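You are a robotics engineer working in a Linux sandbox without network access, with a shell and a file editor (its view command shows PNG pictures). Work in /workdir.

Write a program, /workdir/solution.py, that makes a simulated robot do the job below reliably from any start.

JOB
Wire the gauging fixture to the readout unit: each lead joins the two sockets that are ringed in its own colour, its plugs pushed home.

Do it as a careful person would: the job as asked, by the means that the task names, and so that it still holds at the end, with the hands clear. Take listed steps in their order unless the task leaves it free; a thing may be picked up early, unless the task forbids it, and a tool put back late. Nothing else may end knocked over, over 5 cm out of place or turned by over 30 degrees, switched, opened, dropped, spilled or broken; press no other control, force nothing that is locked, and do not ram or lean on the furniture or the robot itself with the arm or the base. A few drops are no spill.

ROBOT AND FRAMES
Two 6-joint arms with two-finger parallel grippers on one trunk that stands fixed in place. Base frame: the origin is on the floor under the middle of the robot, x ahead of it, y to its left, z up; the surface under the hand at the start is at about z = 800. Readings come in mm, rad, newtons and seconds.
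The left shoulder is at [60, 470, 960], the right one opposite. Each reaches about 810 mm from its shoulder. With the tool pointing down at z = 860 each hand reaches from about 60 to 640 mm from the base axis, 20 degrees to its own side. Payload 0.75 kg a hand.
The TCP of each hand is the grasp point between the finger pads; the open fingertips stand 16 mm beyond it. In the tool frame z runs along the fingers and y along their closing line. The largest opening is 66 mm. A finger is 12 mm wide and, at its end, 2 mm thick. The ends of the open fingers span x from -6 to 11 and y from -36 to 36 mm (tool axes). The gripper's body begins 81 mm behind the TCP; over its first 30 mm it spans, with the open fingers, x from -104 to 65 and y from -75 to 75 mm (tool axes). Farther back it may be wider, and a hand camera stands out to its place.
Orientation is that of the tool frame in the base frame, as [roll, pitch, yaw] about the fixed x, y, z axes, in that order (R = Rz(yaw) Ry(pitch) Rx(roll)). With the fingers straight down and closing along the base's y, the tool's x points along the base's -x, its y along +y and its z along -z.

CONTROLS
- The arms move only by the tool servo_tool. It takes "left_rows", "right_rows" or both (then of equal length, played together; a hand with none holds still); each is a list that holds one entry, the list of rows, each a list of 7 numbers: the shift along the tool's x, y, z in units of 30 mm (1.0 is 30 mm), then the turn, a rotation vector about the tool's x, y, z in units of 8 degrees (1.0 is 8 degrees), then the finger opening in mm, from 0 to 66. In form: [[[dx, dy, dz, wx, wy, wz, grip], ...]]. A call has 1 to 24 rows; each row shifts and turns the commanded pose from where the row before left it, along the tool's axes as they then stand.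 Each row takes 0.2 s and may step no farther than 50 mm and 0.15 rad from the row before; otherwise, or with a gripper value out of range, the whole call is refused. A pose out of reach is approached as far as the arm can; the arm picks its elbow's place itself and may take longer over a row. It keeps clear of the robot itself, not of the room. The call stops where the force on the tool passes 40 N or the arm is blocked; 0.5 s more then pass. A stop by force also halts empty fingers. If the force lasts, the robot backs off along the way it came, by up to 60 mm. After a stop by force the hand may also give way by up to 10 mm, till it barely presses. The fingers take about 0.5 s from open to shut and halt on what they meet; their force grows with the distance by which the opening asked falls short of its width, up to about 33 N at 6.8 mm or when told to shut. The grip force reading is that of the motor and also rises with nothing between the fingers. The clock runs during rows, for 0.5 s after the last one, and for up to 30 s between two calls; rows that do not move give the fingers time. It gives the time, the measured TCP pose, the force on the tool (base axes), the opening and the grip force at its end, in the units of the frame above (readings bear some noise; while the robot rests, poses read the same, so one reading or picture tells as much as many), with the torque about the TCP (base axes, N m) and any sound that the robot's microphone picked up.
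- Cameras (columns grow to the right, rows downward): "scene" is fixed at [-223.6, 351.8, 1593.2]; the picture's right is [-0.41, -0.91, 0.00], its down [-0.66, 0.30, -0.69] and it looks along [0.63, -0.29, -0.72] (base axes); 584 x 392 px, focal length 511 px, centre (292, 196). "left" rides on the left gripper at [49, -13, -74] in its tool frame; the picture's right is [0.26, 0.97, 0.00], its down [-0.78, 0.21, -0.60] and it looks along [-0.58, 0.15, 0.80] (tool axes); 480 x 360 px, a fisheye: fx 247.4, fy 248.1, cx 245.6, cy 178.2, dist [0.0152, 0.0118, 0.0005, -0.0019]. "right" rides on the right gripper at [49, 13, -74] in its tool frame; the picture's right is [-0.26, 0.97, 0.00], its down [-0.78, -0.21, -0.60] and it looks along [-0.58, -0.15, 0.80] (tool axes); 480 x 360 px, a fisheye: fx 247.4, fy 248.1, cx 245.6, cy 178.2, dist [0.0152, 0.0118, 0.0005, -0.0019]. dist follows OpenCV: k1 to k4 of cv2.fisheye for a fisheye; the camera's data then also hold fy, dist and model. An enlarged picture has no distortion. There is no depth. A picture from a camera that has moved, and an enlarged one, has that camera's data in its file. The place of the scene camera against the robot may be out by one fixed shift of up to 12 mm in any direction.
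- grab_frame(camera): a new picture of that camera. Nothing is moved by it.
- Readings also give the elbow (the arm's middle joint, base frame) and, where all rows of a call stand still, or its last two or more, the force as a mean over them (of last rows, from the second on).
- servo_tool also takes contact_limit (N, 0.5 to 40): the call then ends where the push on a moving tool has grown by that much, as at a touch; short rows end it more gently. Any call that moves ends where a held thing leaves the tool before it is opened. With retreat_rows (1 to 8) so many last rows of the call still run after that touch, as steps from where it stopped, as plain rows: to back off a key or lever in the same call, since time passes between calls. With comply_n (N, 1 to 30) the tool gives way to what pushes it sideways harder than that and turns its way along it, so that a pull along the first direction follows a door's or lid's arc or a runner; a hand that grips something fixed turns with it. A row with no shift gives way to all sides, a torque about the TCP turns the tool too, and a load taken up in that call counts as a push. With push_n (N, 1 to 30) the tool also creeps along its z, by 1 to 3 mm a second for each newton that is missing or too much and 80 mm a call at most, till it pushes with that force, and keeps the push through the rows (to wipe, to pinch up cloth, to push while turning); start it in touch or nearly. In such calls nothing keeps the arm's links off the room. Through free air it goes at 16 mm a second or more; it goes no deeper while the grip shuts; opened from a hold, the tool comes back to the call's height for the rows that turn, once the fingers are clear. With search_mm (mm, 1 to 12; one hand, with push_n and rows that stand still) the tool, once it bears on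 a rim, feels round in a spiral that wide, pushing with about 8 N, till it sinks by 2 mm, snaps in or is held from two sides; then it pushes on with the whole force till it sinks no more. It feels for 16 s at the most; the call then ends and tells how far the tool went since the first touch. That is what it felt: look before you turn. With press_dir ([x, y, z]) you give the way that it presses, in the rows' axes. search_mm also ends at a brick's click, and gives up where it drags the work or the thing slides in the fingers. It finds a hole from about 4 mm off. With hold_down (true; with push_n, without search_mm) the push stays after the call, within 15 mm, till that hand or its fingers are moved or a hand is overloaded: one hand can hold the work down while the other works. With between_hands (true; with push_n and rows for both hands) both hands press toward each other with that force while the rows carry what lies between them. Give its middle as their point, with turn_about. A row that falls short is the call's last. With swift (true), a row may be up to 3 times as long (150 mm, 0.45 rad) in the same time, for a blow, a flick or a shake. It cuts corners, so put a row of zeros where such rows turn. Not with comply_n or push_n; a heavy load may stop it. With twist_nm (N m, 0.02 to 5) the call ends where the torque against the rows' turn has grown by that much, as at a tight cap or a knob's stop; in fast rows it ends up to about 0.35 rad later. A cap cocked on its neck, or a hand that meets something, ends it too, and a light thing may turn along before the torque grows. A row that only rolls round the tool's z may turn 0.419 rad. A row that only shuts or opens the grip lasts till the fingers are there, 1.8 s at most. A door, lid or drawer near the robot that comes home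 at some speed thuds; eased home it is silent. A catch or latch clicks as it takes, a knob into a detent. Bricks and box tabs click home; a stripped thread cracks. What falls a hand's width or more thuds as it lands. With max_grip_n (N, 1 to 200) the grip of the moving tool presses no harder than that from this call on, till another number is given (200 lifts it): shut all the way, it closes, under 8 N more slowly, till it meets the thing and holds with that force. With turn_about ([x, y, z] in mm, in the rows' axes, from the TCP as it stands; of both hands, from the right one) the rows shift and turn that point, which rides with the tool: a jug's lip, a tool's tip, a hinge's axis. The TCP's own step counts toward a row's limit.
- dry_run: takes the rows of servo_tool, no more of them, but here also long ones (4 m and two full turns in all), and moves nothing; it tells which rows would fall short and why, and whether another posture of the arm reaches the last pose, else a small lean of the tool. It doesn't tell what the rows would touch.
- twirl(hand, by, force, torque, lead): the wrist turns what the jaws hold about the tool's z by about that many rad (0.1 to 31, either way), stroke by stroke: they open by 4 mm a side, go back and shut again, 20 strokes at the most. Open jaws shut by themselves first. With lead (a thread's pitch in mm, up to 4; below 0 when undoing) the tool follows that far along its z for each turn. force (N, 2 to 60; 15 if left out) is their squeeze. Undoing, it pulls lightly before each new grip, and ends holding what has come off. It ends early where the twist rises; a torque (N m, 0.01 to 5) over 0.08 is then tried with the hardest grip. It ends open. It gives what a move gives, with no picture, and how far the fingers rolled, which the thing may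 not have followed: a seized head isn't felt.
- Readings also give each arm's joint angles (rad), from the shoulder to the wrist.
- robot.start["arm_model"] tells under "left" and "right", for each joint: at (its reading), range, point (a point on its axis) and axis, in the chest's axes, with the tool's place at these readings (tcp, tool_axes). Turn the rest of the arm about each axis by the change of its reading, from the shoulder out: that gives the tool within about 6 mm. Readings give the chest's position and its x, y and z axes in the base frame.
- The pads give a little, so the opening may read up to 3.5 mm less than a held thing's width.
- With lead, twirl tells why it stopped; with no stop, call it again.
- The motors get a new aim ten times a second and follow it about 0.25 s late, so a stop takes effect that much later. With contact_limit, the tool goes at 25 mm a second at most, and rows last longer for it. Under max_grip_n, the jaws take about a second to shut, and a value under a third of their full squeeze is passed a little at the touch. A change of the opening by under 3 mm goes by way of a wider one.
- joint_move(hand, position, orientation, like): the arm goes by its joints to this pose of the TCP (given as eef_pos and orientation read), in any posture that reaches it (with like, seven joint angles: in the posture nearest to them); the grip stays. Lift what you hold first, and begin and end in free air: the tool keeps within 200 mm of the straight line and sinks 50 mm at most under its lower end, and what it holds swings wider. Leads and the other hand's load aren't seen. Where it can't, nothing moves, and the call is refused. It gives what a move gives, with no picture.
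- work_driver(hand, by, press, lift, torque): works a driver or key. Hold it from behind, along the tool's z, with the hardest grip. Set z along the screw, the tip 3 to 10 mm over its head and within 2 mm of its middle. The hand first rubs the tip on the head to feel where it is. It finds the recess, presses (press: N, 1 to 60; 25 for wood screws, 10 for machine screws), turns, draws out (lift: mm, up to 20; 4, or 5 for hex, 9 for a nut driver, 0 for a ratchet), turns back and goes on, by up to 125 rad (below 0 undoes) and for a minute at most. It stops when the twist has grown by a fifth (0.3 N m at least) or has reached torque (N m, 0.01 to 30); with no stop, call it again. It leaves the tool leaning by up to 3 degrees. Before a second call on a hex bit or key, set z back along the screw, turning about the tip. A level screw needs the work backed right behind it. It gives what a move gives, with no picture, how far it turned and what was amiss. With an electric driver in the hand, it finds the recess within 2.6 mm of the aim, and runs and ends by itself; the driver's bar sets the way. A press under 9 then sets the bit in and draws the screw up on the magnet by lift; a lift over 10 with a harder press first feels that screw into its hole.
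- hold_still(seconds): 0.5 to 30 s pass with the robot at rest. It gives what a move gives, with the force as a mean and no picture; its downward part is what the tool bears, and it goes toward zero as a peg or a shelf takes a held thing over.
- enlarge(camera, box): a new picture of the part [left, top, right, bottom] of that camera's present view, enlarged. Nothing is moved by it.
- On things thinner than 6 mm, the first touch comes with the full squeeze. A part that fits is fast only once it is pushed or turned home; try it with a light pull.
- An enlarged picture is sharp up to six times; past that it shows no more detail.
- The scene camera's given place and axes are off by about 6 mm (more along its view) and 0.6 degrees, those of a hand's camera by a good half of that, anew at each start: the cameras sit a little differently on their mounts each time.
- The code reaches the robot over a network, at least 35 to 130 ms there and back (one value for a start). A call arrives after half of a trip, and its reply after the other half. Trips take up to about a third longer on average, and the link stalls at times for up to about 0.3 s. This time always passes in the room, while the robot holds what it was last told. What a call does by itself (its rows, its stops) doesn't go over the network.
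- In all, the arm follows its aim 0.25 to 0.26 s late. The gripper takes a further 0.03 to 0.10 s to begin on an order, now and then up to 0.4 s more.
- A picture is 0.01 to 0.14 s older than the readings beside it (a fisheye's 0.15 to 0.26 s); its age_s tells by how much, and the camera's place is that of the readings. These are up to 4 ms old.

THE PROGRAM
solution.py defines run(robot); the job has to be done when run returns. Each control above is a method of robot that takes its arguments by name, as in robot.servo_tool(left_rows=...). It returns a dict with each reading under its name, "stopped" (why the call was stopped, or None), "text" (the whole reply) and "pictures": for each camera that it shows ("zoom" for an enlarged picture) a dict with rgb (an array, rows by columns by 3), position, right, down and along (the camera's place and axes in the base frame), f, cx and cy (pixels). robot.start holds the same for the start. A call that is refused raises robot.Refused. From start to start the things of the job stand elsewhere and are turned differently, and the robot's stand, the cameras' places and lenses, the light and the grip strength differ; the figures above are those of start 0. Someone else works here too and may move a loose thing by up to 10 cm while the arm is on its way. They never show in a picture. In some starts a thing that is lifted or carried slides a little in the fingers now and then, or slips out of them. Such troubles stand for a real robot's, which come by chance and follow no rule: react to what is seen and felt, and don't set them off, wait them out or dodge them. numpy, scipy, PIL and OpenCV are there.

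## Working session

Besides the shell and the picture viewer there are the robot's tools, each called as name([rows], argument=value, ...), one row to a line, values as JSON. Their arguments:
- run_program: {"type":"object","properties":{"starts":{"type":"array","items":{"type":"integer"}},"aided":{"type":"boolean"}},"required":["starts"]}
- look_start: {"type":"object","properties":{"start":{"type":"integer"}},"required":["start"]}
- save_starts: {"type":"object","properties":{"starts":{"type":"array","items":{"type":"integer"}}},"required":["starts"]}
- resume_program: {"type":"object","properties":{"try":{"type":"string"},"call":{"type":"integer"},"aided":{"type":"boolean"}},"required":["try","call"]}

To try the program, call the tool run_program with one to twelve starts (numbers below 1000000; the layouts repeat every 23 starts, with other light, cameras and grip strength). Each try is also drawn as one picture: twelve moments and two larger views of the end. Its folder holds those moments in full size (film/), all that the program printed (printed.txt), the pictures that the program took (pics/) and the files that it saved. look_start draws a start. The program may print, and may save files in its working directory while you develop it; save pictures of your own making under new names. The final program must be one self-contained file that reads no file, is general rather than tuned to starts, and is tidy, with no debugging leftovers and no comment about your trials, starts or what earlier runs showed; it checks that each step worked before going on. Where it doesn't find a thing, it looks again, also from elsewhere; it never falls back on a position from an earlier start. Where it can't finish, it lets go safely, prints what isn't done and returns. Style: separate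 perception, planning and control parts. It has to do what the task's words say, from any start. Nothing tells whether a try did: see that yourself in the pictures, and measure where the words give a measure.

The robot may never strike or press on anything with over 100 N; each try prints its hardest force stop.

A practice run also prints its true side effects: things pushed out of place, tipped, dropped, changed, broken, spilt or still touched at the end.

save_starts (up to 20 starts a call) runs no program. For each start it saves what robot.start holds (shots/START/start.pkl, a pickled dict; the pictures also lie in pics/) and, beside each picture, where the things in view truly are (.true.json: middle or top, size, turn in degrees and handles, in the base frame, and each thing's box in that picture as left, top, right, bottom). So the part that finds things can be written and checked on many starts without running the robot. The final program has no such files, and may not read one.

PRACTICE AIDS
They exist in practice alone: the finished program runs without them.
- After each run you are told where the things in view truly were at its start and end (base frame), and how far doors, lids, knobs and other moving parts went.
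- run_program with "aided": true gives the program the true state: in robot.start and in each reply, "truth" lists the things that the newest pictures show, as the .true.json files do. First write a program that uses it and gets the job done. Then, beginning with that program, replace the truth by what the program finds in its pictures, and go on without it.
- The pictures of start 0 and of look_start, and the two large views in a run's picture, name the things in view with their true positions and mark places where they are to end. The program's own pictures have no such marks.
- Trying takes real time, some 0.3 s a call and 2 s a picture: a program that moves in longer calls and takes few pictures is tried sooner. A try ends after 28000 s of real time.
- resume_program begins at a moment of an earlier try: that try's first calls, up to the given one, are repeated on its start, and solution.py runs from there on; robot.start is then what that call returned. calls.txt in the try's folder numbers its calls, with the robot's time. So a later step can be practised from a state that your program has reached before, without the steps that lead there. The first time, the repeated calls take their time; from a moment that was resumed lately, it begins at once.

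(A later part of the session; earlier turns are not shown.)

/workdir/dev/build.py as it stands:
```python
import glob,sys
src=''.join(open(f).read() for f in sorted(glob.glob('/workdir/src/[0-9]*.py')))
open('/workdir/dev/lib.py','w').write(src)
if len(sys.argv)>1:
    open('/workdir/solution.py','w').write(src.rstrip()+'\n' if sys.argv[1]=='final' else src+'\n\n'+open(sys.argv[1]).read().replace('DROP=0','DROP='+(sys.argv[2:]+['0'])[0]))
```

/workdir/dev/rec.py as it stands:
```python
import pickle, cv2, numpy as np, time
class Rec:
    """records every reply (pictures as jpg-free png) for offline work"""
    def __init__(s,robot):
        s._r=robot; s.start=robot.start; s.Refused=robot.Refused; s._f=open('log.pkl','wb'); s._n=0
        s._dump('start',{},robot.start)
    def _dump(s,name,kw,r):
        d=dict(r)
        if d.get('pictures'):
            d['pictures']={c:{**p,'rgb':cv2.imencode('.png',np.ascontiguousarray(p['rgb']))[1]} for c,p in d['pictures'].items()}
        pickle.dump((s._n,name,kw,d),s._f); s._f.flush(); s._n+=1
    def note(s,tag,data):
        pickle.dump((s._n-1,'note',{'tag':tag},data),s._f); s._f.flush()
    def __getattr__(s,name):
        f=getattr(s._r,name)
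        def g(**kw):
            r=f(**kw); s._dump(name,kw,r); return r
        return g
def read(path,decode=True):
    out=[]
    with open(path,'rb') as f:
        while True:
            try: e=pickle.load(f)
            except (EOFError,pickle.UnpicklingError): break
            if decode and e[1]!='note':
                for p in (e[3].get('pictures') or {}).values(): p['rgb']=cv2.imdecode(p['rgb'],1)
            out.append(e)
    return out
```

```bash
cd /workdir; python dev/build.py dev/trace.py; cat dev/trace.py; cat dev/sum.py
```

```text
import sys,time as _time; sys.path.insert(0,'/workdir/dev')
from rec import Rec
import pickle, traceback
np.set_printoptions(precision=1,suppress=True,linewidth=200)
LOG=open('my.txt','w'); STATE={}; CAP=1500; DROP=0
def say(*a):
    r=STATE.get('rec'); print('%3d'%(r._n-1 if r else 0),'%5.1f'%(STATE['job'].rig.reply['t'] if 'job' in STATE else 0),*a,file=LOG,flush=True)
def show(v):
    if isinstance(v,Plug): return f"<{v.colour[0]} {v.face} h{np.degrees(np.arctan2(v.axis[1],v.axis[0])):.0f} p{np.degrees(np.arcsin(v.axis[2])):.0f} s{v.score:.2f}>"
    if isinstance(v,Grasp): return f"<G {v.hand[0]} o{v.opening:.0f} lean{np.degrees(np.arcsin(v.pose[2,0])):.0f} roll{np.degrees(np.arcsin(v.pose[2,1])):.0f}>"
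    if isinstance(v,Device): return f"<{v.kind} {v.middle} {v.yaw:.3f}>"
    if isinstance(v,Insertion): return f"<I {show(v.held)} d{v.socket-STATE['job'].calibration.device('fixture' if v.inward[2]<-.5 else 'readout').socket(v.held.colour)} side{np.round(v.side,2).tolist()}>"
    if isinstance(v,(list,tuple)): return '['+' '.join(map(show,v))+']'
    if isinstance(v,(float,np.floating)): return '%.2f'%v
    if isinstance(v,(Arm,Picture,Job,Planner,Calibration)): return ''
    if isinstance(v,np.ndarray) and v.ndim>1: return ''
    return str(v)
def wrapf(owner,name,args=False,extra=None):
    f=globals()[name] if owner is None else getattr(owner,name)
    def g(*a,**k):
        try: r=f(*a,**k)
        except Setback as e: say(name,'SETBACK',e); raise
        if name=='pull_out' and r is None: return r
        say(name,*(show(x) for x in a[1:] if args),'->',show(r),extra(*a) if extra else '')
        return r
    g.__name__=name
    if owner is None: globals()[name]=g
    else: setattr(owner,name,g)
def where(I):
    tip=apply(I.arm.pose,I.held.at(PIN_LENGTH))-I.socket
    return f"{np.array([tip@np.cross(I.inward,I.side),tip@I.side,I.gap])} {I.arm.rig.sounds} w{I.arm.width}"
for o,n,a,e in [(Job,'survey',1,lambda s,k:show(s.calibration.device(k))+str(np.round(s.calibration.values[OWN_HAND[k]]*np.r_[[57.3]*6,1,1,1,[57.3]*3,1,1,1,[57.3]*3],1))+show(s.calibration.table_z)),(Calibration,'learn',0,None),(Job,'cross_check',1,lambda s,k:show([s.calibration.device(k) for k in OWN_HAND])+''.join(str(np.round(s.calibration.values[h][:6]*57.3,1)) for h in HANDS)),(Calibration,'fit',0,lambda s:len(s.ring_sightings)),(Job,'note_plugs',0,None),(Job,'close_in',1,None),(Job,'leads_in_the_way',1,None),(Arm,'take',0,lambda s,*a:s.width),
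    (Arm,'settle',0,lambda s,goal,point,*a:apply(s.pose,point)-apply(goal,point)),(None,'find_held_plug',0,None),(Job,'line_up',0,None),(Insertion,'enter',0,where),(Insertion,'push',0,where),(Insertion,'withstands_pull',0,where),(Job,'connect',1,None),(Job,'put_down',0,None),(Job,'haul_in',1,None),(Arm,'pinch',1,lambda s,*a:f'{s.width} {apply(s.pose,FINGERTIP)}'),(Job,'pull_out',0,None),(Job,'plan_haul',0,None),(Job,'inspect',1,lambda s,k:str(s.open_sockets()))]+STATE.get('more',[]):
    wrapf(o,n,a,e)
_call=Rig.call
def call(self,control,**k):
    if self.reply['t']>CAP: raise RuntimeError('practice cap')
    if DROP and control=='servo_tool' and STATE.get('armed'):
        key=[x for x in k if x.endswith('_rows')][0]; rows=k[key][0]
        if rows[0][6]==0 and len(rows)>5:
            STATE['armed']=False; rng=STATE['rng']; cut=rng.integers(1,len(rows))
            k[key]=[rows[:cut][:18]+[[0]*6+[20]]*3+[[0]*7]*3]; _call(self,control,**k)
            say('   ! DROP at',np.array(self.reply[key[:-5]+'_eef_pos'])); return 'dropped'
    s=_call(self,control,**k)
    if s or self.reply.get('heard'): say('   !',control,s or '',self.reply.get('heard',''))
    return s
Rig.call=call
_fsp=find_socketed_plug
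def find_socketed_plug(p,d,c):
    r=_fsp(p,d,c); say('   socketed',c,'gap %.1f score %.2f'%((d.socket(c)-r.face)@d.inward,r.score)); return r
_take=Arm.take
def take(self,*a):
    r=_take(self,*a); STATE['armed']=STATE['rng'].random()<DROP; return r
Arm.take=take
def run(robot):
    STATE['rng']=np.random.default_rng(int(abs(sum(robot.start['left_eef_pos'])+robot.start['pictures']['left']['rgb'].sum())))
    STATE['rec']=robot=Rec(robot); STATE['job']=job=Job(robot); t=_time.process_time()
    try: job.run()
    except Exception: traceback.print_exc(file=LOG); print(traceback.format_exc()[-200:])
    finally:
        say('cpu',round(_time.process_time()-t)); c=job.calibration
        pickle.dump(dict(values=c.values,first={k:(d.kind,d.middle,d.yaw,d.colours) for k,d in c.first_seen.items()},plugged=job.plugged),open('cal.pkl','wb'))
import sys,glob,re,numpy as np
for d in sorted(glob.glob(f'/workdir/runs/{sys.argv[1]}*')):
    T=open(d+'/my.txt').read().splitlines(); g=lambda k:[l for l in T if k in l]
    f=lambda k,p:np.array([float(re.search(p,l).group(1)) for l in g(k) if re.search(p,l)] or [np.nan])
    gaps=f('socketed',r'gap (\S+)'); sc=f('socketed',r'score (\S+)'); ok=sc>.4
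    print(d.split('/')[-1],'t',T[-1].split()[1],'fit',f(' fit ',r'-> (\S+)').max(),'held',f('find_held',r' s(\S+)>').min(),'d',max([np.abs(np.array(re.search(r' d\[(.*?)\]',l).group(1).split(),float)).max() for l in g('line_up -> ')] or [0]),
      'snapgap',*np.percentile(f('push -> True',r'(\S+?) ?\] '),[0,100]).round(1),'insp',*(np.percentile(gaps[ok],[0,100]) if ok.any() else []),'low',sc[~ok].tolist()[:6],'looks',len(g('note_plugs')))
    for l in T:
        if 'SETBACK' in l and 'no loose' not in l or '-> False' in l or ('   !' in l and not l.rstrip().endswith('servo_tool  snap')) or 'Error' in l: print('     ',l[:170])
```

run_program(starts=[460,464,466,467,468,472,473,475,480,482])

```text
start 460: the program ran to its end; ended at 456 s after 217 calls; force stops 0; side effects: none; picture: runs/026_start460/film.png
truly, at the start (base frame, mm): green lead middle [251.0, 151.0, 802.0]; green plug middle [247.0, 400.0, 806.0], turned 0.0 degrees; green plug middle [248.0, -97.0, 806.0], turned -180.0 degrees; red lead middle [295.0, 120.0, 803.0]; red plug middle [292.0, 364.0, 806.0], turned 0.0 degrees; red plug middle [292.0, -124.0, 806.0], turned 180.0 degrees; blue lead middle [325.0, 120.0, 803.0]; blue plug middle [321.0, 369.0, 806.0], turned 0.0 degrees; blue plug middle [321.0, -129.0, 806.0], turned 180.0 degrees; yellow lead middle [364.0, 147.0, 803.0]; yellow plug middle [357.0, 390.0, 806.0], turned 1.0 degrees; yellow plug middle [364.0, -97.0, 806.0], turned -179.0 degrees; dial arm middle [588.0, 316.0, 925.0], turned to -0.0 degrees (shut 0.0, open 100.0); dial plunger middle [575.0, 320.0, 874.0], slid to -0.0 (shut 0.0, open 8.0); drill bush middle [334.0, -240.0, 815.0], turned -90.0 degrees; drill bush middle [370.0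, -240.0, 815.0], turned -90.0 degrees
truly, at the end (base frame, mm): green lead middle [359.0, 89.0, 857.0]; green plug middle [428.0, 235.0, 881.0], turned -54.0 degrees; green plug middle [378.0, -75.0, 830.0], turned -91.0 degrees; red lead middle [358.0, 139.0, 867.0]; red plug middle [428.0, 315.0, 881.0], turned -52.0 degrees; red plug middle [378.0, -35.0, 830.0], turned -91.0 degrees; blue lead middle [369.0, 88.0, 852.0]; blue plug middle [428.0, 195.0, 881.0], turned -89.0 degrees; blue plug middle [378.0, 5.0, 830.0], turned -88.0 degrees; yellow lead middle [387.0, 150.0, 873.0]; yellow plug middle [428.0, 275.0, 881.0], turned 7.0 degrees; yellow plug middle [378.0, 45.0, 830.0], turned 90.0 degrees; shaft blank middle [274.0, -480.0, 819.0], turned 90.0 degrees; bush plate middle [338.0, -480.0, 806.0], turned -89.0 degrees; vee block middle [332.0, -685.0, 815.0], turned -12.0 degrees; drill bush middle [334.0, -276.0, 815.0], turned -90.0 degrees
truly, parts that move: dial arm turns from 0 (shut) to 100 (open) degrees: -0 at the start, -0 to -0 on the way, -0 at the end; dial plunger slides from 0 (shut) to 8 (open) mm: -0 at the start, -0 to -0 on the way, -0 at the end; dial needle turns from 0 (shut) to 576 (open) degrees: -0.1 at the start, -0.1 to -0.1 on the way, -0.1 at the end; right bench drawer slides from 0 (shut) to 340 (open) mm: 0 at the start, 0 to 0 on the way, 0 at the end
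All four leads are connected.

start 464: the program ran to its end; ended at 786 s after 350 calls; force stops 0; side effects: none; picture: runs/026_start464/film.png
truly, at the start (base frame, mm): green lead middle [363.0, 123.0, 802.0]; green plug middle [362.0, 372.0, 806.0], turned -1.0 degrees; green plug middle [356.0, -125.0, 806.0], turned 179.0 degrees; red lead middle [398.0, 226.0, 797.0]; red plug middle [474.0, 444.0, 807.0], turned -8.0 degrees; red plug middle [297.0, 92.0, 701.0], turned 137.0 degrees; blue lead middle [409.0, 97.0, 802.0]; blue plug middle [408.0, 342.0, 806.0], turned -6.0 degrees; blue plug middle [419.0, -147.0, 806.0], turned 177.0 degrees; yellow lead middle [403.0, 37.0, 805.0]; yellow plug middle [383.0, 269.0, 807.0], turned 15.0 degrees; yellow plug middle [364.0, -202.0, 806.0], turned 170.0 degrees; drill bush middle [434.0, -240.0, 815.0], turned -90.0 degrees; thumb nut middle [373.0, -280.0, 807.0], turned -90.0 degrees; drill bush middle [470.0, -240.0, 815.0], turned -90.0 degrees; drill bush middle [434.0, -276.0, 815.0], turned -90.0 degrees
truly, at the end (base frame, mm): green lead middle [447.0, 82.0, 842.0]; green plug middle [528.0, 235.0, 881.0], turned -53.0 degrees; green plug middle [477.0, -75.0, 830.0], turned -81.0 degrees; red lead middle [463.0, 158.0, 840.0]; red plug middle [528.0, 314.0, 881.0], turned -9.0 degrees; red plug middle [477.0, -34.0, 830.0], turned -94.0 degrees; blue lead middle [478.0, 108.0, 845.0]; blue plug middle [528.0, 195.0, 882.0], turned -100.0 degrees; blue plug middle [478.0, 5.0, 831.0], turned -72.0 degrees; yellow lead middle [472.0, 135.0, 855.0]; yellow plug middle [528.0, 275.0, 881.0], turned 173.0 degrees; yellow plug middle [477.0, 45.0, 831.0], turned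 -81.0 degrees; shaft blank middle [374.0, -480.0, 819.0], turned 90.0 degrees; bush plate middle [438.0, -480.0, 806.0], turned -88.0 degrees; vee block middle [432.0, -685.0, 815.0], turned -12.0 degrees; thumb nut middle [373.0, -280.0, 807.0], turned -90.0 degrees
truly, parts that move: dial needle turns from 0 (shut) to 576 (open) degrees: -0.1 at the start, -0.1 to -0.1 on the way, -0.1 at the end; dial arm turns from 0 (shut) to 100 (open) degrees: -0 at the start, -0 to -0 on the way, -0 at the end; dial plunger slides from 0 (shut) to 8 (open) mm: -0 at the start, -0 to -0 on the way, -0 at the end; right bench drawer slides from 0 (shut) to 340 (open) mm: 0 at the start, 0 to 0 on the way, 0 at the end
All four leads are connected.

start 466: the program ran to its end; ended at 492 s after 235 calls; force stops 0; side effects: none; picture: runs/026_start466/film.png
truly, at the start (base frame, mm): green lead middle [275.0, -59.0, 802.0]; green plug middle [260.0, 189.0, 806.0], turned 3.0 degrees; green plug middle [286.0, -307.0, 806.0], turned -176.0 degrees; red lead middle [300.0, 20.0, 803.0]; red plug middle [292.0, 264.0, 806.0], turned 0.0 degrees; red plug middle [311.0, -224.0, 806.0], turned -178.0 degrees; blue lead middle [325.0, 20.0, 803.0]; blue plug middle [323.0, 269.0, 806.0], turned 180.0 degrees; blue plug middle [325.0, -229.0, 806.0], turned 1.0 degrees; yellow lead middle [366.0, 11.0, 803.0]; yellow plug middle [365.0, 255.0, 806.0], turned -1.0 degrees; yellow plug middle [359.0, -233.0, 806.0], turned 179.0 degrees; drill bush middle [334.0, -340.0, 815.0], turned -90.0 degrees; dial arm middle [588.0, 216.0, 925.0], turned to -0.0 degrees (shut 0.0, open 100.0); drill bush middle [370.0, -340.0, 815.0], turned -90.0 degrees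; drill bush middle [406.0, -340.0, 815.0], turned -90.0 degrees
truly, at the end (base frame, mm): green lead middle [358.0, -23.0, 853.0]; green plug middle [428.0, 135.0, 881.0], turned -103.0 degrees; green plug middle [376.0, -175.0, 830.0], turned -86.0 degrees; red lead middle [366.0, 40.0, 860.0]; red plug middle [428.0, 215.0, 881.0], turned -65.0 degrees; red plug middle [378.0, -134.0, 830.0], turned -82.0 degrees; blue lead middle [392.0, -15.0, 858.0]; blue plug middle [428.0, 95.0, 881.0], turned 3.0 degrees; blue plug middle [378.0, -95.0, 830.0], turned -82.0 degrees; yellow lead middle [393.0, 49.0, 871.0]; yellow plug middle [428.0, 176.0, 882.0], turned -4.0 degrees; yellow plug middle [376.0, -55.0, 829.0], turned 151.0 degrees; shaft blank middle [274.0, -580.0, 819.0], turned 90.0 degrees; bush plate middle [338.0, -580.0, 806.0], turned -88.0 degrees; drill bush middle [334.0, -376.0, 815.0], turned -90.0 degrees; drill bush middle [370.0, -376.0, 815.0], turned -90.0 degrees
truly, parts that move: dial arm turns from 0 (shut) to 100 (open) degrees: -0 at the start, -0 to -0 on the way, -0 at the end; dial plunger slides from 0 (shut) to 8 (open) mm: -0 at the start, -0 to -0 on the way, -0 at the end; dial needle turns from 0 (shut) to 576 (open) degrees: -0.1 at the start, -0.1 to -0.1 on the way, -0.1 at the end
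All four leads are connected.

start 467: the program ran to its end; ended at 466 s after 224 calls; force stops 0; side effects: none; picture: runs/026_start467/film.png
truly, at the start (base frame, mm): green lead middle [281.0, 102.0, 803.0]; green plug middle [297.0, 350.0, 806.0], turned -6.0 degrees; green plug middle [260.0, -146.0, 806.0], turned 174.0 degrees; red lead middle [286.0, 19.0, 803.0]; red plug middle [259.0, 259.0, 806.0], turned 15.0 degrees; red plug middle [282.0, -225.0, 806.0], turned 179.0 degrees; blue lead middle [325.0, 20.0, 803.0]; blue plug middle [321.0, 269.0, 806.0], turned 0.0 degrees; blue plug middle [321.0, -229.0, 806.0], turned 180.0 degrees; yellow lead middle [362.0, 29.0, 803.0]; yellow plug middle [360.0, 273.0, 806.0], turned 0.0 degrees; yellow plug middle [357.0, -214.0, 806.0], turned 180.0 degrees; dial arm middle [588.0, 216.0, 925.0], turned to -0.0 degrees (shut 0.0, open 100.0); drill bush middle [334.0, -340.0, 815.0], turned -90.0 degrees; drill bush middle [370.0, -340.0, 815.0], turned -90.0 degrees; drill bush middle [406.0, -340.0, 815.0], turned -90.0 degrees
truly, at the end (base frame, mm): green lead middle [362.0, -11.0, 856.0]; green plug middle [428.0, 135.0, 881.0], turned -53.0 degrees; green plug middle [378.0, -175.0, 830.0], turned -89.0 degrees; red lead middle [362.0, 40.0, 863.0]; red plug middle [427.0, 215.0, 881.0], turned -53.0 degrees; red plug middle [378.0, -135.0, 830.0], turned -91.0 degrees; blue lead middle [374.0, -3.0, 879.0]; blue plug middle [428.0, 95.0, 881.0], turned -63.0 degrees; blue plug middle [377.0, -95.0, 831.0], turned -76.0 degrees; yellow lead middle [384.0, 49.0, 863.0]; yellow plug middle [428.0, 175.0, 881.0], turned -52.0 degrees; yellow plug middle [378.0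, -55.0, 830.0], turned -74.0 degrees; shaft blank middle [274.0, -580.0, 819.0], turned 90.0 degrees; bush plate middle [338.0, -580.0, 806.0], turned -89.0 degrees; drill bush middle [334.0, -376.0, 815.0], turned -90.0 degrees; drill bush middle [370.0, -376.0, 815.0], turned -90.0 degrees
truly, parts that move: dial arm turns from 0 (shut) to 100 (open) degrees: -0 at the start, -0 to -0 on the way, -0 at the end; dial needle turns from 0 (shut) to 576 (open) degrees: -0.1 at the start, -0.1 to -0.1 on the way, -0.1 at the end; dial plunger slides from 0 (shut) to 8 (open) mm: -0 at the start, -0 to -0 on the way, -0 at the end; lid of the gauge case turns from 0 (shut) to 105 (open) degrees: -0 at the start, -0 to -0 on the way, -0 at the end
All four leads are connected.

start 468: the program ran to its end; ended at 512 s after 246 calls; force stops 0; side effects: none; picture: runs/026_start468/film.png
truly, at the start (base frame, mm): green lead middle [253.0, -5.0, 802.0]; green plug middle [245.0, 244.0, 806.0], turned 1.0 degrees; green plug middle [254.0, -254.0, 806.0], turned -179.0 degrees; red lead middle [342.0, 29.0, 803.0]; red plug middle [284.0, 266.0, 806.0], turned 8.0 degrees; red plug middle [394.0, -207.0, 806.0], turned -175.0 degrees; blue lead middle [322.0, 70.0, 803.0]; blue plug middle [321.0, 319.0, 806.0], turned 0.0 degrees; blue plug middle [321.0, -179.0, 806.0], turned 180.0 degrees; yellow lead middle [354.0, 70.0, 803.0]; yellow plug middle [350.0, 314.0, 806.0], turned 0.0 degrees; yellow plug middle [350.0, -173.0, 806.0], turned -180.0 degrees; dial needle middle [564.0, 270.0, 931.0], turned to -0.1 degrees (shut 0.0, open 576.0); dial arm middle [588.0, 266.0, 925.0], turned to -0.0 degrees (shut 0.0, open 100.0);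 dial plunger middle [575.0, 270.0, 874.0], slid to -0.0 (shut 0.0, open 8.0); drill bush middle [334.0, -290.0, 815.0], turned -90.0 degrees
truly, at the end (base frame, mm): green lead middle [358.0, 35.0, 875.0]; green plug middle [428.0, 185.0, 881.0], turned -56.0 degrees; green plug middle [378.0, -125.0, 829.0], turned -100.0 degrees; red lead middle [389.0, 80.0, 857.0]; red plug middle [428.0, 265.0, 881.0], turned 18.0 degrees; red plug middle [378.0, -84.0, 830.0], turned -96.0 degrees; blue lead middle [401.0, 48.0, 872.0]; blue plug middle [428.0, 145.0, 881.0], turned -14.0 degrees; blue plug middle [378.0, -45.0, 830.0], turned -89.0 degrees; yellow lead middle [377.0, 98.0, 851.0]; yellow plug middle [428.0, 225.0, 881.0], turned -74.0 degrees; yellow plug middle [378.0, -5.0, 830.0], turned -84.0 degrees; shaft blank middle [274.0, -530.0, 819.0], turned 90.0 degrees; bush plate middle [338.0, -530.0, 806.0], turned -88.0 degrees; drill bush middle [334.0, -326.0, 815.0], turned -90.0 degrees; drill bush middle [370.0, -326.0, 815.0], turned -90.0 degrees
truly, parts that move: dial needle turns from 0 (shut) to 576 (open) degrees: -0.1 at the start, -0.1 to -0.1 on the way, -0.1 at the end; dial arm turns from 0 (shut) to 100 (open) degrees: -0 at the start, -0 to -0 on the way, -0 at the end; dial plunger slides from 0 (shut) to 8 (open) mm: -0 at the start, -0 to -0 on the way, -0 at the end; right bench drawer slides from 0 (shut) to 340 (open) mm: 0 at the start, 0 to 0 on the way, 0 at the end
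All four leads are connected.

start 472: the program ran to its end; ended at 480 s after 234 calls; force stops 0; side effects: none; picture: runs/026_start472/film.png
truly, at the start (base frame, mm): green lead middle [304.0, -31.0, 802.0]; green plug middle [295.0, 218.0, 806.0], turned 1.0 degrees; green plug middle [305.0, -279.0, 806.0], turned -179.0 degrees; red lead middle [342.0, -18.0, 803.0]; red plug middle [335.0, 226.0, 806.0], turned 1.0 degrees; red plug middle [341.0, -261.0, 806.0], turned -179.0 degrees; blue lead middle [362.0, -128.0, 803.0]; blue plug middle [376.0, 121.0, 806.0], turned -4.0 degrees; blue plug middle [340.0, -375.0, 806.0], turned 176.0 degrees; yellow lead middle [395.0, -48.0, 803.0]; yellow plug middle [406.0, 196.0, 806.0], turned -4.0 degrees; yellow plug middle [376.0, -290.0, 806.0], turned 176.0 degrees; drill bush middle [384.0, -390.0, 815.0], turned -90.0 degrees; drill bush middle [420.0, -390.0, 815.0], turned -90.0 degrees; dial arm middle [638.0, 166.0, 925.0], turned to -0.0 degrees (shut 0.0, open 100.0); drill bush middle [456.0, -390.0, 815.0], turned -90.0 degrees
truly, at the end (base frame, mm): green lead middle [391.0, -69.0, 859.0]; green plug middle [478.0, 85.0, 881.0], turned -63.0 degrees; green plug middle [428.0, -225.0, 830.0], turned -88.0 degrees; red lead middle [415.0, -12.0, 869.0]; red plug middle [479.0, 164.0, 882.0], turned -53.0 degrees; red plug middle [428.0, -185.0, 830.0], turned -88.0 degrees; blue lead middle [413.0, -86.0, 853.0]; blue plug middle [427.0, -145.0, 830.0], turned -86.0 degrees; yellow lead middle [417.0, -11.0, 863.0]; yellow plug middle [478.0, 124.0, 882.0], turned -125.0 degrees; yellow plug middle [428.0, -105.0, 830.0], turned -82.0 degrees; drill bush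 middle [384.0, -426.0, 815.0], turned -90.0 degrees; thumb nut middle [323.0, -430.0, 807.0], turned -90.0 degrees; drill bush middle [420.0, -426.0, 815.0], turned -90.0 degrees; drill bush middle [384.0, -390.0, 815.0], turned -90.0 degrees; shaft blank middle [324.0, -630.0, 819.0], turned 90.0 degrees
truly, parts that move: dial arm turns from 0 (shut) to 100 (open) degrees: -0 at the start, -0 to -0 on the way, -0 at the end; dial needle turns from 0 (shut) to 576 (open) degrees: -0.1 at the start, -0.1 to -0.1 on the way, -0.1 at the end; dial plunger slides from 0 (shut) to 8 (open) mm: -0 at the start, -0 to -0 on the way, -0 at the end; right bench drawer slides from 0 (shut) to 340 (open) mm: 0 at the start, 0 to 0 on the way, 0 at the end
All four leads are connected.

start 473: the program ran to its end; ended at 486 s after 238 calls; force stops 0; side effects: none; picture: runs/026_start473/film.png
truly, at the start (base frame, mm): green lead middle [263.0, 79.0, 802.0]; green plug middle [260.0, 328.0, 806.0], turned 0.0 degrees; green plug middle [259.0, -169.0, 806.0], turned 180.0 degrees; red lead middle [335.0, 151.0, 804.0]; red plug middle [371.0, 390.0, 806.0], turned -4.0 degrees; red plug middle [286.0, -87.0, 806.0], turned 171.0 degrees; blue lead middle [312.0, 73.0, 803.0]; blue plug middle [299.0, 322.0, 806.0], turned 2.0 degrees; blue plug middle [318.0, -176.0, 806.0], turned -178.0 degrees; yellow lead middle [356.0, 72.0, 802.0]; yellow plug middle [333.0, 314.0, 806.0], turned 10.0 degrees; yellow plug middle [357.0, -171.0, 806.0], turned -179.0 degrees; drill bush middle [334.0, -290.0, 815.0], turned -90.0 degrees; drill bush middle [370.0, -290.0, 815.0], turned -90.0 degrees; drill bush middle [406.0, -290.0, 815.0],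 turned -90.0 degrees; dial arm middle [588.0, 266.0, 925.0], turned to -0.0 degrees (shut 0.0, open 100.0)
truly, at the end (base frame, mm): green lead middle [344.0, 36.0, 847.0]; green plug middle [428.0, 185.0, 881.0], turned -58.0 degrees; green plug middle [377.0, -125.0, 830.0], turned -93.0 degrees; red lead middle [368.0, 92.0, 865.0]; red plug middle [428.0, 265.0, 881.0], turned -34.0 degrees; red plug middle [378.0, -85.0, 830.0], turned -91.0 degrees; blue lead middle [382.0, 55.0, 854.0]; blue plug middle [428.0, 146.0, 881.0], turned -75.0 degrees; blue plug middle [378.0, -45.0, 830.0], turned -92.0 degrees; yellow lead middle [373.0, 99.0, 864.0]; yellow plug middle [428.0, 225.0, 881.0], turned -52.0 degrees; yellow plug middle [378.0, -5.0, 830.0], turned -101.0 degrees; shaft blank middle [274.0, -530.0, 819.0], turned 90.0 degrees; bush plate middle [338.0, -530.0, 806.0], turned -88.0 degrees; drill bush middle [334.0, -326.0, 815.0], turned -90.0 degrees; drill bush middle [370.0, -326.0, 815.0], turned -90.0 degrees
truly, parts that move: dial arm turns from 0 (shut) to 100 (open) degrees: -0 at the start, -0 to -0 on the way, -0 at the end; dial needle turns from 0 (shut) to 576 (open) degrees: -0.1 at the start, -0.1 to -0.1 on the way, -0.1 at the end; dial plunger slides from 0 (shut) to 8 (open) mm: -0 at the start, -0 to -0 on the way, -0 at the end
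All four leads are connected.

start 475: the program ran to its end; ended at 468 s after 227 calls; force stops 0; side effects: none; picture: runs/026_start475/film.png
truly, at the start (base frame, mm): green lead middle [320.0, 129.0, 802.0]; green plug middle [322.0, 378.0, 806.0], turned -1.0 degrees; green plug middle [311.0, -120.0, 806.0], turned 179.0 degrees; red lead middle [338.0, 56.0, 803.0]; red plug middle [336.0, 299.0, 806.0], turned 0.0 degrees; red plug middle [333.0, -188.0, 806.0], turned 180.0 degrees; blue lead middle [375.0, 70.0, 803.0]; blue plug middle [371.0, 319.0, 806.0], turned 0.0 degrees; blue plug middle [371.0, -179.0, 806.0], turned 180.0 degrees; yellow lead middle [416.0, 64.0, 803.0]; yellow plug middle [407.0, 308.0, 806.0], turned 1.0 degrees; yellow plug middle [417.0, -180.0, 806.0], turned -179.0 degrees; drill bush middle [384.0, -290.0, 815.0], turned -90.0 degrees; drill bush middle [420.0, -290.0, 815.0], turned -90.0 degrees; drill bush middle [456.0, -290.0, 815.0], turned -90.0 degrees; drill bush middle [384.0, -326.0, 815.0], turned -90.0 degrees
truly, at the end (base frame, mm): green lead middle [410.0, 34.0, 861.0]; green plug middle [478.0, 185.0, 881.0], turned -53.0 degrees; green plug middle [428.0, -125.0, 830.0], turned -87.0 degrees; red lead middle [403.0, 83.0, 871.0]; red plug middle [478.0, 265.0, 881.0], turned -52.0 degrees; red plug middle [428.0, -85.0, 830.0], turned -85.0 degrees; blue lead middle [433.0, 30.0, 857.0]; blue plug middle [427.0, -45.0, 830.0], turned -87.0 degrees; yellow lead middle [446.0, 89.0, 871.0]; yellow plug middle [478.0, 226.0, 882.0], turned 17.0 degrees; yellow plug middle [428.0, -5.0, 830.0], turned 93.0 degrees; shaft blank middle [324.0, -530.0, 819.0], turned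 90.0 degrees; bush plate middle [388.0, -530.0, 806.0], turned -89.0 degrees; drill bush middle [384.0, -326.0, 815.0], turned -90.0 degrees; thumb nut middle [323.0, -330.0, 807.0], turned -90.0 degrees; drill bush middle [420.0, -326.0, 815.0], turned -90.0 degrees
truly, parts that move: dial arm turns from 0 (shut) to 100 (open) degrees: -0 at the start, -0 to -0 on the way, -0 at the end; dial plunger slides from 0 (shut) to 8 (open) mm: -0 at the start, -0 to -0 on the way, -0 at the end; dial needle turns from 0 (shut) to 576 (open) degrees: -0.1 at the start, -0.1 to -0.1 on the way, -0.1 at the end; right bench drawer slides from 0 (shut) to 340 (open) mm: 0 at the start, 0 to 0 on the way, 0 at the end
All four leads are connected.

start 480: the program ran to its end; ended at 512 s after 245 calls; force stops 0; side effects: none; picture: runs/026_start480/film.png
truly, at the start (base frame, mm): green lead middle [282.0, 33.0, 802.0]; green plug middle [259.0, 278.0, 806.0], turned 4.0 degrees; green plug middle [292.0, -206.0, 806.0], turned 166.0 degrees; red lead middle [285.0, 119.0, 803.0]; red plug middle [284.0, 363.0, 806.0], turned -1.0 degrees; red plug middle [265.0, -123.0, 806.0], turned 174.0 degrees; blue lead middle [325.0, 120.0, 803.0]; blue plug middle [321.0, 369.0, 806.0], turned 0.0 degrees; blue plug middle [321.0, -129.0, 806.0], turned 179.0 degrees; yellow lead middle [371.0, 134.0, 803.0]; yellow plug middle [367.0, 378.0, 806.0], turned 0.0 degrees; yellow plug middle [367.0, -110.0, 806.0], turned 180.0 degrees; drill bush middle [334.0, -240.0, 815.0], turned -90.0 degrees; drill bush middle [370.0, -240.0, 815.0], turned -90.0 degrees; drill bush middle [406.0, -240.0, 815.0], turned -90.0 degrees; dial needle middle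 [564.0, 320.0, 931.0], turned to -0.1 degrees (shut 0.0, open 576.0)
truly, at the end (base frame, mm): green lead middle [365.0, 75.0, 860.0]; green plug middle [428.0, 234.0, 882.0], turned -78.0 degrees; green plug middle [378.0, -75.0, 829.0], turned -127.0 degrees; red lead middle [366.0, 142.0, 871.0]; red plug middle [428.0, 315.0, 882.0], turned -74.0 degrees; red plug middle [378.0, -34.0, 830.0], turned -93.0 degrees; blue lead middle [369.0, 88.0, 862.0]; blue plug middle [428.0, 195.0, 881.0], turned -21.0 degrees; blue plug middle [378.0, 4.0, 830.0], turned -90.0 degrees; yellow lead middle [391.0, 143.0, 874.0]; yellow plug middle [428.0, 275.0, 881.0], turned 2.0 degrees; yellow plug middle [378.0, 45.0, 830.0], turned 82.0 degrees; shaft blank middle [274.0, -480.0, 819.0], turned 90.0 degrees; bush plate middle [338.0, -480.0, 806.0], turned -89.0 degrees; vee block middle [332.0, -685.0, 815.0], turned -12.0 degrees; drill bush middle [334.0, -276.0, 815.0], turned -90.0 degrees
truly, parts that move: dial needle turns from 0 (shut) to 576 (open) degrees: -0.1 at the start, -0.1 to -0.1 on the way, -0.1 at the end; dial arm turns from 0 (shut) to 100 (open) degrees: -0 at the start, -0 to -0 on the way, -0 at the end; dial plunger slides from 0 (shut) to 8 (open) mm: -0 at the start, -0 to -0 on the way, -0 at the end; right bench drawer slides from 0 (shut) to 340 (open) mm: 0 at the start, 0 to 0 on the way, 0 at the end
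All four leads are connected.

start 482: the program ran to its end; ended at 631 s after 286 calls; force stops 0; side effects: none; picture: runs/026_start482/film.png
truly, at the start (base frame, mm): green lead middle [263.0, 54.0, 802.0]; green plug middle [259.0, 303.0, 806.0], turned 1.0 degrees; green plug middle [257.0, -194.0, 806.0], turned 180.0 degrees; red lead middle [283.0, 128.0, 803.0]; red plug middle [263.0, 371.0, 806.0], turned 5.0 degrees; red plug middle [277.0, -113.0, 806.0], turned 169.0 degrees; blue lead middle [310.0, 60.0, 803.0]; blue plug middle [312.0, 309.0, 806.0], turned -1.0 degrees; blue plug middle [299.0, -189.0, 806.0], turned 177.0 degrees; yellow lead middle [364.0, 101.0, 803.0]; yellow plug middle [364.0, 345.0, 806.0], turned -1.0 degrees; yellow plug middle [357.0, -143.0, 806.0], turned 179.0 degrees; dial arm middle [588.0, 266.0, 925.0], turned to -0.0 degrees (shut 0.0, open 100.0); drill bush middle [334.0, -290.0, 815.0], turned -90.0 degrees; drill bush middle [370.0, -290.0, 815.0], turned -90.0 degrees; drill bush middle [406.0, -290.0, 815.0], turned -90.0 degrees
truly, at the end (base frame, mm): green lead middle [348.0, 29.0, 865.0]; green plug middle [428.0, 184.0, 882.0], turned -62.0 degrees; green plug middle [378.0, -125.0, 830.0], turned -95.0 degrees; red lead middle [356.0, 89.0, 868.0]; red plug middle [429.0, 264.0, 882.0], turned -66.0 degrees; red plug middle [378.0, -85.0, 830.0], turned -89.0 degrees; blue lead middle [343.0, 43.0, 847.0]; blue plug middle [428.0, 144.0, 882.0], turned 137.0 degrees; blue plug middle [378.0, -45.0, 830.0], turned -89.0 degrees; yellow lead middle [389.0, 102.0, 869.0]; yellow plug middle [429.0, 224.0, 882.0], turned 0.0 degrees; yellow plug middle [378.0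, -5.0, 830.0], turned -109.0 degrees; shaft blank middle [274.0, -530.0, 819.0], turned 90.0 degrees; bush plate middle [338.0, -530.0, 806.0], turned -89.0 degrees; drill bush middle [334.0, -326.0, 815.0], turned -90.0 degrees; drill bush middle [370.0, -326.0, 815.0], turned -90.0 degrees
truly, parts that move: dial arm turns from 0 (shut) to 100 (open) degrees: -0 at the start, -0 to -0 on the way, -0 at the end; dial plunger slides from 0 (shut) to 8 (open) mm: -0 at the start, -0 to -0 on the way, -0 at the end; dial needle turns from 0 (shut) to 576 (open) degrees: -0.1 at the start, -0.1 to -0.1 on the way, -0.1 at the end
All four leads are connected.
```

```bash
cd /workdir; python dev/sum.py 026; for s in 464 482; do echo == $s; grep -E "connect|in_the_way|haul|pinch|SETBACK|put_down|False" runs/026_start$s/my.txt | cut -c1-170; done
```

```text
026_start460 t 456.0 fit 0.31 held 0.88 d 2.5 snapgap 0.6 1.8 insp -0.2 0.3 low [] looks 16
026_start464 t 785.9 fit 0.33 held 0.84 d 1.3 snapgap -0.8 0.6 insp -0.1 1.5 low [] looks 51
      318 721.4    ! servo_tool out of reach 
      320 722.5    ! servo_tool out of reach 
      320 722.5 enter -> False [-54.6 -30.   21.7]  w11.6
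      322 725.1    ! servo_tool out of reach 
      324 726.1    ! servo_tool out of reach 
      324 726.1 enter -> False [-54.4 -30.7  44.7]  w11.6
      326 728.5    ! servo_tool out of reach 
      328 729.5    ! servo_tool out of reach 
      328 729.5 enter -> False [-52.6 -32.1  61.6]  w11.6
026_start466 t 492.4 fit 0.44 held 0.9 d 1.2 snapgap -1.5 0.3 insp -0.2 1.4 low [] looks 19
026_start467 t 465.7 fit 0.85 held 0.9 d 1.3 snapgap -0.6 1.0 insp -0.7 0.8 low [] looks 16
026_start468 t 512.1 fit 0.32 held 0.8 d 1.2 snapgap -1.0 0.3 insp 0.1 0.8 low [] looks 19
      126 283.6 enter -> False [-0.6 -0.7 11.5]  w11.8
026_start472 t 479.8 fit 0.36 held 0.94 d 0.8 snapgap -1.3 -0.1 insp -0.2 0.9 low [] looks 19
026_start473 t 486.1 fit 0.33 held 0.88 d 1.5 snapgap -1.9 -0.3 insp 0.0 0.9 low [] looks 17
026_start475 t 467.7 fit 0.22 held 0.82 d 2.1 snapgap -0.7 0.2 insp -0.1 0.4 low [] looks 16
026_start480 t 511.5 fit 0.34 held 0.94 d 1.9 snapgap -1.2 -0.2 insp 0.0 0.6 low [] looks 19
026_start482 t 631.0 fit 0.24 held 0.9 d 1.7 snapgap 0.3 1.1 insp 0.2 0.7 low [] looks 32
== 464
 70 182.7 leads_in_the_way <y [ 361.3 -215.5  806.8] h-101 p-1 s0.59> -> set() 
 85 208.1 connect readout yellow -> None 
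 88 217.8 leads_in_the_way <b [ 416.5 -162.2  807.5] h-94 p1 s0.89> -> set() 
106 252.7 connect readout blue -> None 
144 349.6 plan_haul -> [[335.1 159.9 802.6] <G l o21 lean6 roll-0> [[0.6 0.2 1.4 0.  1.5 2.1] [0.4 0.3 1.9 0.1 0.8 1.9]]] 
146 354.4 plan_haul -> [[335.9 156.4 802.6] <G l o21 lean6 roll0> [[0.6 0.2 1.4 0.  1.5 2.1] [0.5 0.3 1.9 0.1 0.8 1.9]]] 
150 360.6 pinch <G l o21 lean6 roll0> -> None 1.6 [335.3 156.3 800.4]
156 375.3 haul_in readout red None -> None 
160 389.7 leads_in_the_way <r [392.4 200.1 807.5] h32 p0 s0.79> -> set() 
186 454.5 connect readout red -> None 
205 492.3 connect readout green -> None 
209 506.3 leads_in_the_way <b [412.7 353.9 807. ] h87 p-1 s0.62> -> set() 
227 534.7 connect fixture blue -> None 
229 540.0 leads_in_the_way <g [402.3 368.9 807.4] h81 p1 s0.46> -> set() 
236 549.3 leads_in_the_way <g [401.4 368.8 807.3] h77 p1 s0.80> -> set() 
246 576.1 leads_in_the_way <g [401.4 368.7 806.9] h78 p-0 s0.69> -> set() 
253 586.1 leads_in_the_way <g [402.2 369.5 807.1] h75 p-0 s0.84> -> set() 
272 614.9 connect fixture green -> None 
275 624.6 leads_in_the_way <y [441.1 303.4 806.8] h79 p0 s0.67> -> set() 
293 658.8 connect fixture yellow -> None 
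320 722.5 enter -> False [-54.6 -30.   21.7]  w11.6
324 726.1 enter -> False [-54.4 -30.7  44.7]  w11.6
328 729.5 enter -> False [-52.6 -32.1  61.6]  w11.6
341 752.6 connect fixture red -> None 
== 482
 72 186.7 leads_in_the_way <y [ 361.2 -158.5  805.9] h-93 p1 s0.83> -> set() 
 87 215.4 connect readout yellow -> None 
 90 221.8 leads_in_the_way <b [ 303.5 -203.4  806.4] h-93 p0 s0.79> -> set() 
107 250.9 connect readout blue -> None 
109 256.4 leads_in_the_way <r [ 279.8 -128.4  806.5] h-102 p1 s0.90> -> set() 
126 283.0 connect readout red -> None 
143 312.5 connect readout green -> None 
149 328.2 leads_in_the_way <b [335.8 319.8 806.7] h89 p1 s0.82> -> set() 
165 355.1 connect fixture blue -> None 
204 460.2 plan_haul -> [[264.  263.3 801.6] <G l o21 lean6 roll0> [[ 0.8  0.1  2.  -0.1  1.2 -0.7] [ 0.8  0.3  2.  -0.1  1.  -0.7]]] 
207 472.1 plan_haul -> [[264.4 244.3 801.6] <G l o21 lean6 roll0> [[ 0.8  0.1  1.9 -0.1  1.3 -0.7] [ 0.9  0.3  1.9 -0.1  1.  -0.6]]] 
211 478.2 pinch <G l o21 lean6 roll0> -> None 3.2 [271.3 244.2 803. ]
218 499.1 haul_in fixture green None -> None 
220 501.4 leads_in_the_way <g [325.8 268.  806.3] h81 p1 s0.87> -> set() 
239 536.0 connect fixture green -> None 
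241 541.4 leads_in_the_way <y [360.2 356.6 806.6] h94 p2 s0.52> -> set() 
260 572.5 connect fixture yellow -> None 
279 607.5 connect fixture red -> None 
```

View /workdir/runs/026_start472/film.png

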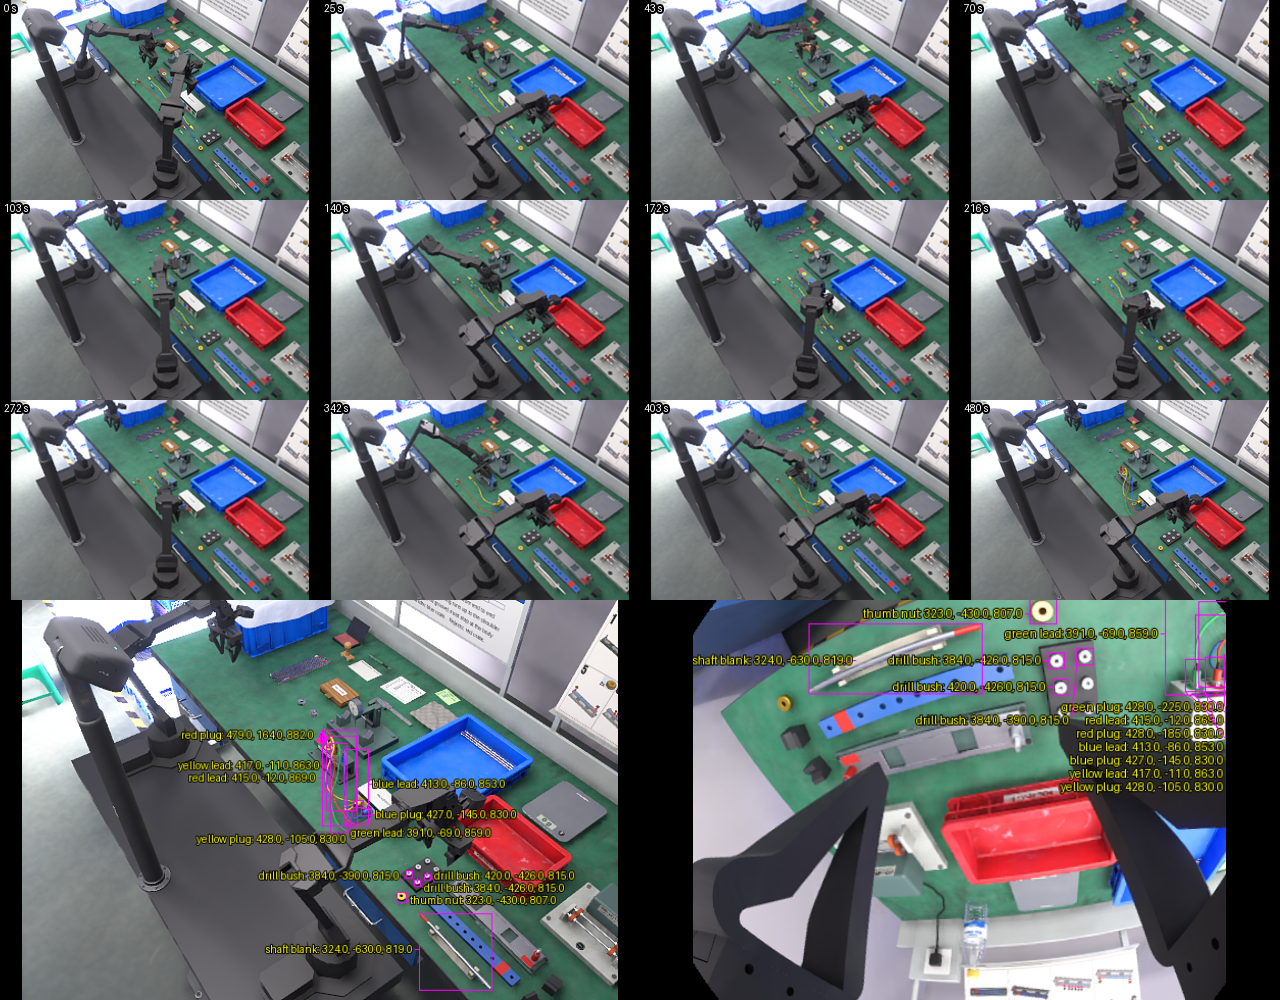

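```bash
cd /workdir; grep -h "in_the_way" runs/026_*/my.txt | grep -v "set()" | cut -c1-150; grep socketed runs/026_start472/my.txt runs/026_start475/my.txt | cut -c1-100 | grep blue; echo; sed -n '/^293 /,/^341 /p' runs/026_start464/my.txt | cut -c1-210
```

```text
runs/026_start472/my.txt:230 466.1    socketed blue gap 0.9 score 0.59
runs/026_start472/my.txt:233 475.5    socketed blue gap 0.1 score 0.87
runs/026_start475/my.txt:223 452.7    socketed blue gap 0.1 score 0.70
runs/026_start475/my.txt:226 462.2    socketed blue gap 0.4 score 0.92

293 658.8 connect fixture yellow -> None 
296 666.1 note_plugs -> [] 
297 666.1 note_plugs -> [] 
297 666.1 close_in <r [404.  404.6 807.1] h70 p-0 s0.79> fixture 21.00 -> [None None] 
301 678.3 note_plugs -> [] 
305 694.5 note_plugs -> [] 
308 701.6 note_plugs -> [<r [463.9 222.  807.2] h-127 p0 s0.62>] 
311 709.9 note_plugs -> [<r [464.8 222.  806.9] h-121 p-3 s0.98>] 
311 709.9 close_in <r [463.9 222.  807.2] h-127 p0 s0.62> fixture 21.00 -> [<r [464.8 222.  806.9] h-121 p-3 s0.98> <G l o21 lean-10 roll-12>] 
315 715.8 settle -> 0.33 [0.4 0.5 0.1]
317 718.6 take -> <r [18.7  0.7 10.7] h0 p-8 s0.98> 11.6
318 721.4    ! servo_tool out of reach 
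319 721.4 find_held_plug -> <r [20.2 -0.  11.6] h-1 p-2 s0.89> 
319 721.4 line_up -> <I <r [20.2 -0.  11.6] h-1 p-2 s0.89> d[0.5 0.5 0. ] side[-0.41, 0.91, 0.0]> 
320 722.5    ! servo_tool out of reach 
320 722.5 enter -> False [-54.6 -30.   21.7]  w11.6
322 725.1    ! servo_tool out of reach 
323 725.1 find_held_plug -> <r [20.4 -0.1 11.1] h-1 p-2 s0.93> 
323 725.1 line_up -> <I <r [20.4 -0.1 11.1] h-1 p-2 s0.93> d[0.4 0.4 0. ] side[-0.41, 0.91, 0.0]> 
324 726.1    ! servo_tool out of reach 
324 726.1 enter -> False [-54.4 -30.7  44.7]  w11.6
326 728.5    ! servo_tool out of reach 
327 728.5 find_held_plug -> <r [20.3 -0.1 11.2] h-0 p-2 s0.91> 
327 728.5 line_up -> <I <r [20.3 -0.1 11.2] h-0 p-2 s0.91> d[0.5 0.8 0. ] side[-0.41, 0.91, 0.0]> 
328 729.5    ! servo_tool out of reach 
328 729.5 enter -> False [-52.6 -32.1  61.6]  w11.6
333 741.6 find_held_plug -> <r [20.   0.2 11.5] h-0 p-3 s0.85> 
333 741.6 line_up -> <I <r [20.   0.2 11.5] h-0 p-3 s0.85> d[0. 0. 0.] side[-0.41, 0.91, 0.0]> 
336 745.7 settle -> 0.82 [0.8 0.2 0.1]
337 747.3 enter -> True [1.4 0.6 6.1]  w11.6
338 748.9    ! servo_tool  snap
338 748.9 push -> True [ 1.7  0.8 -0.4] snap w11.6
339 750.0 withstands_pull -> True [ 1.4  0.8 -0.2] snap w11.6
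341 752.6 connect fixture red -> None 
```

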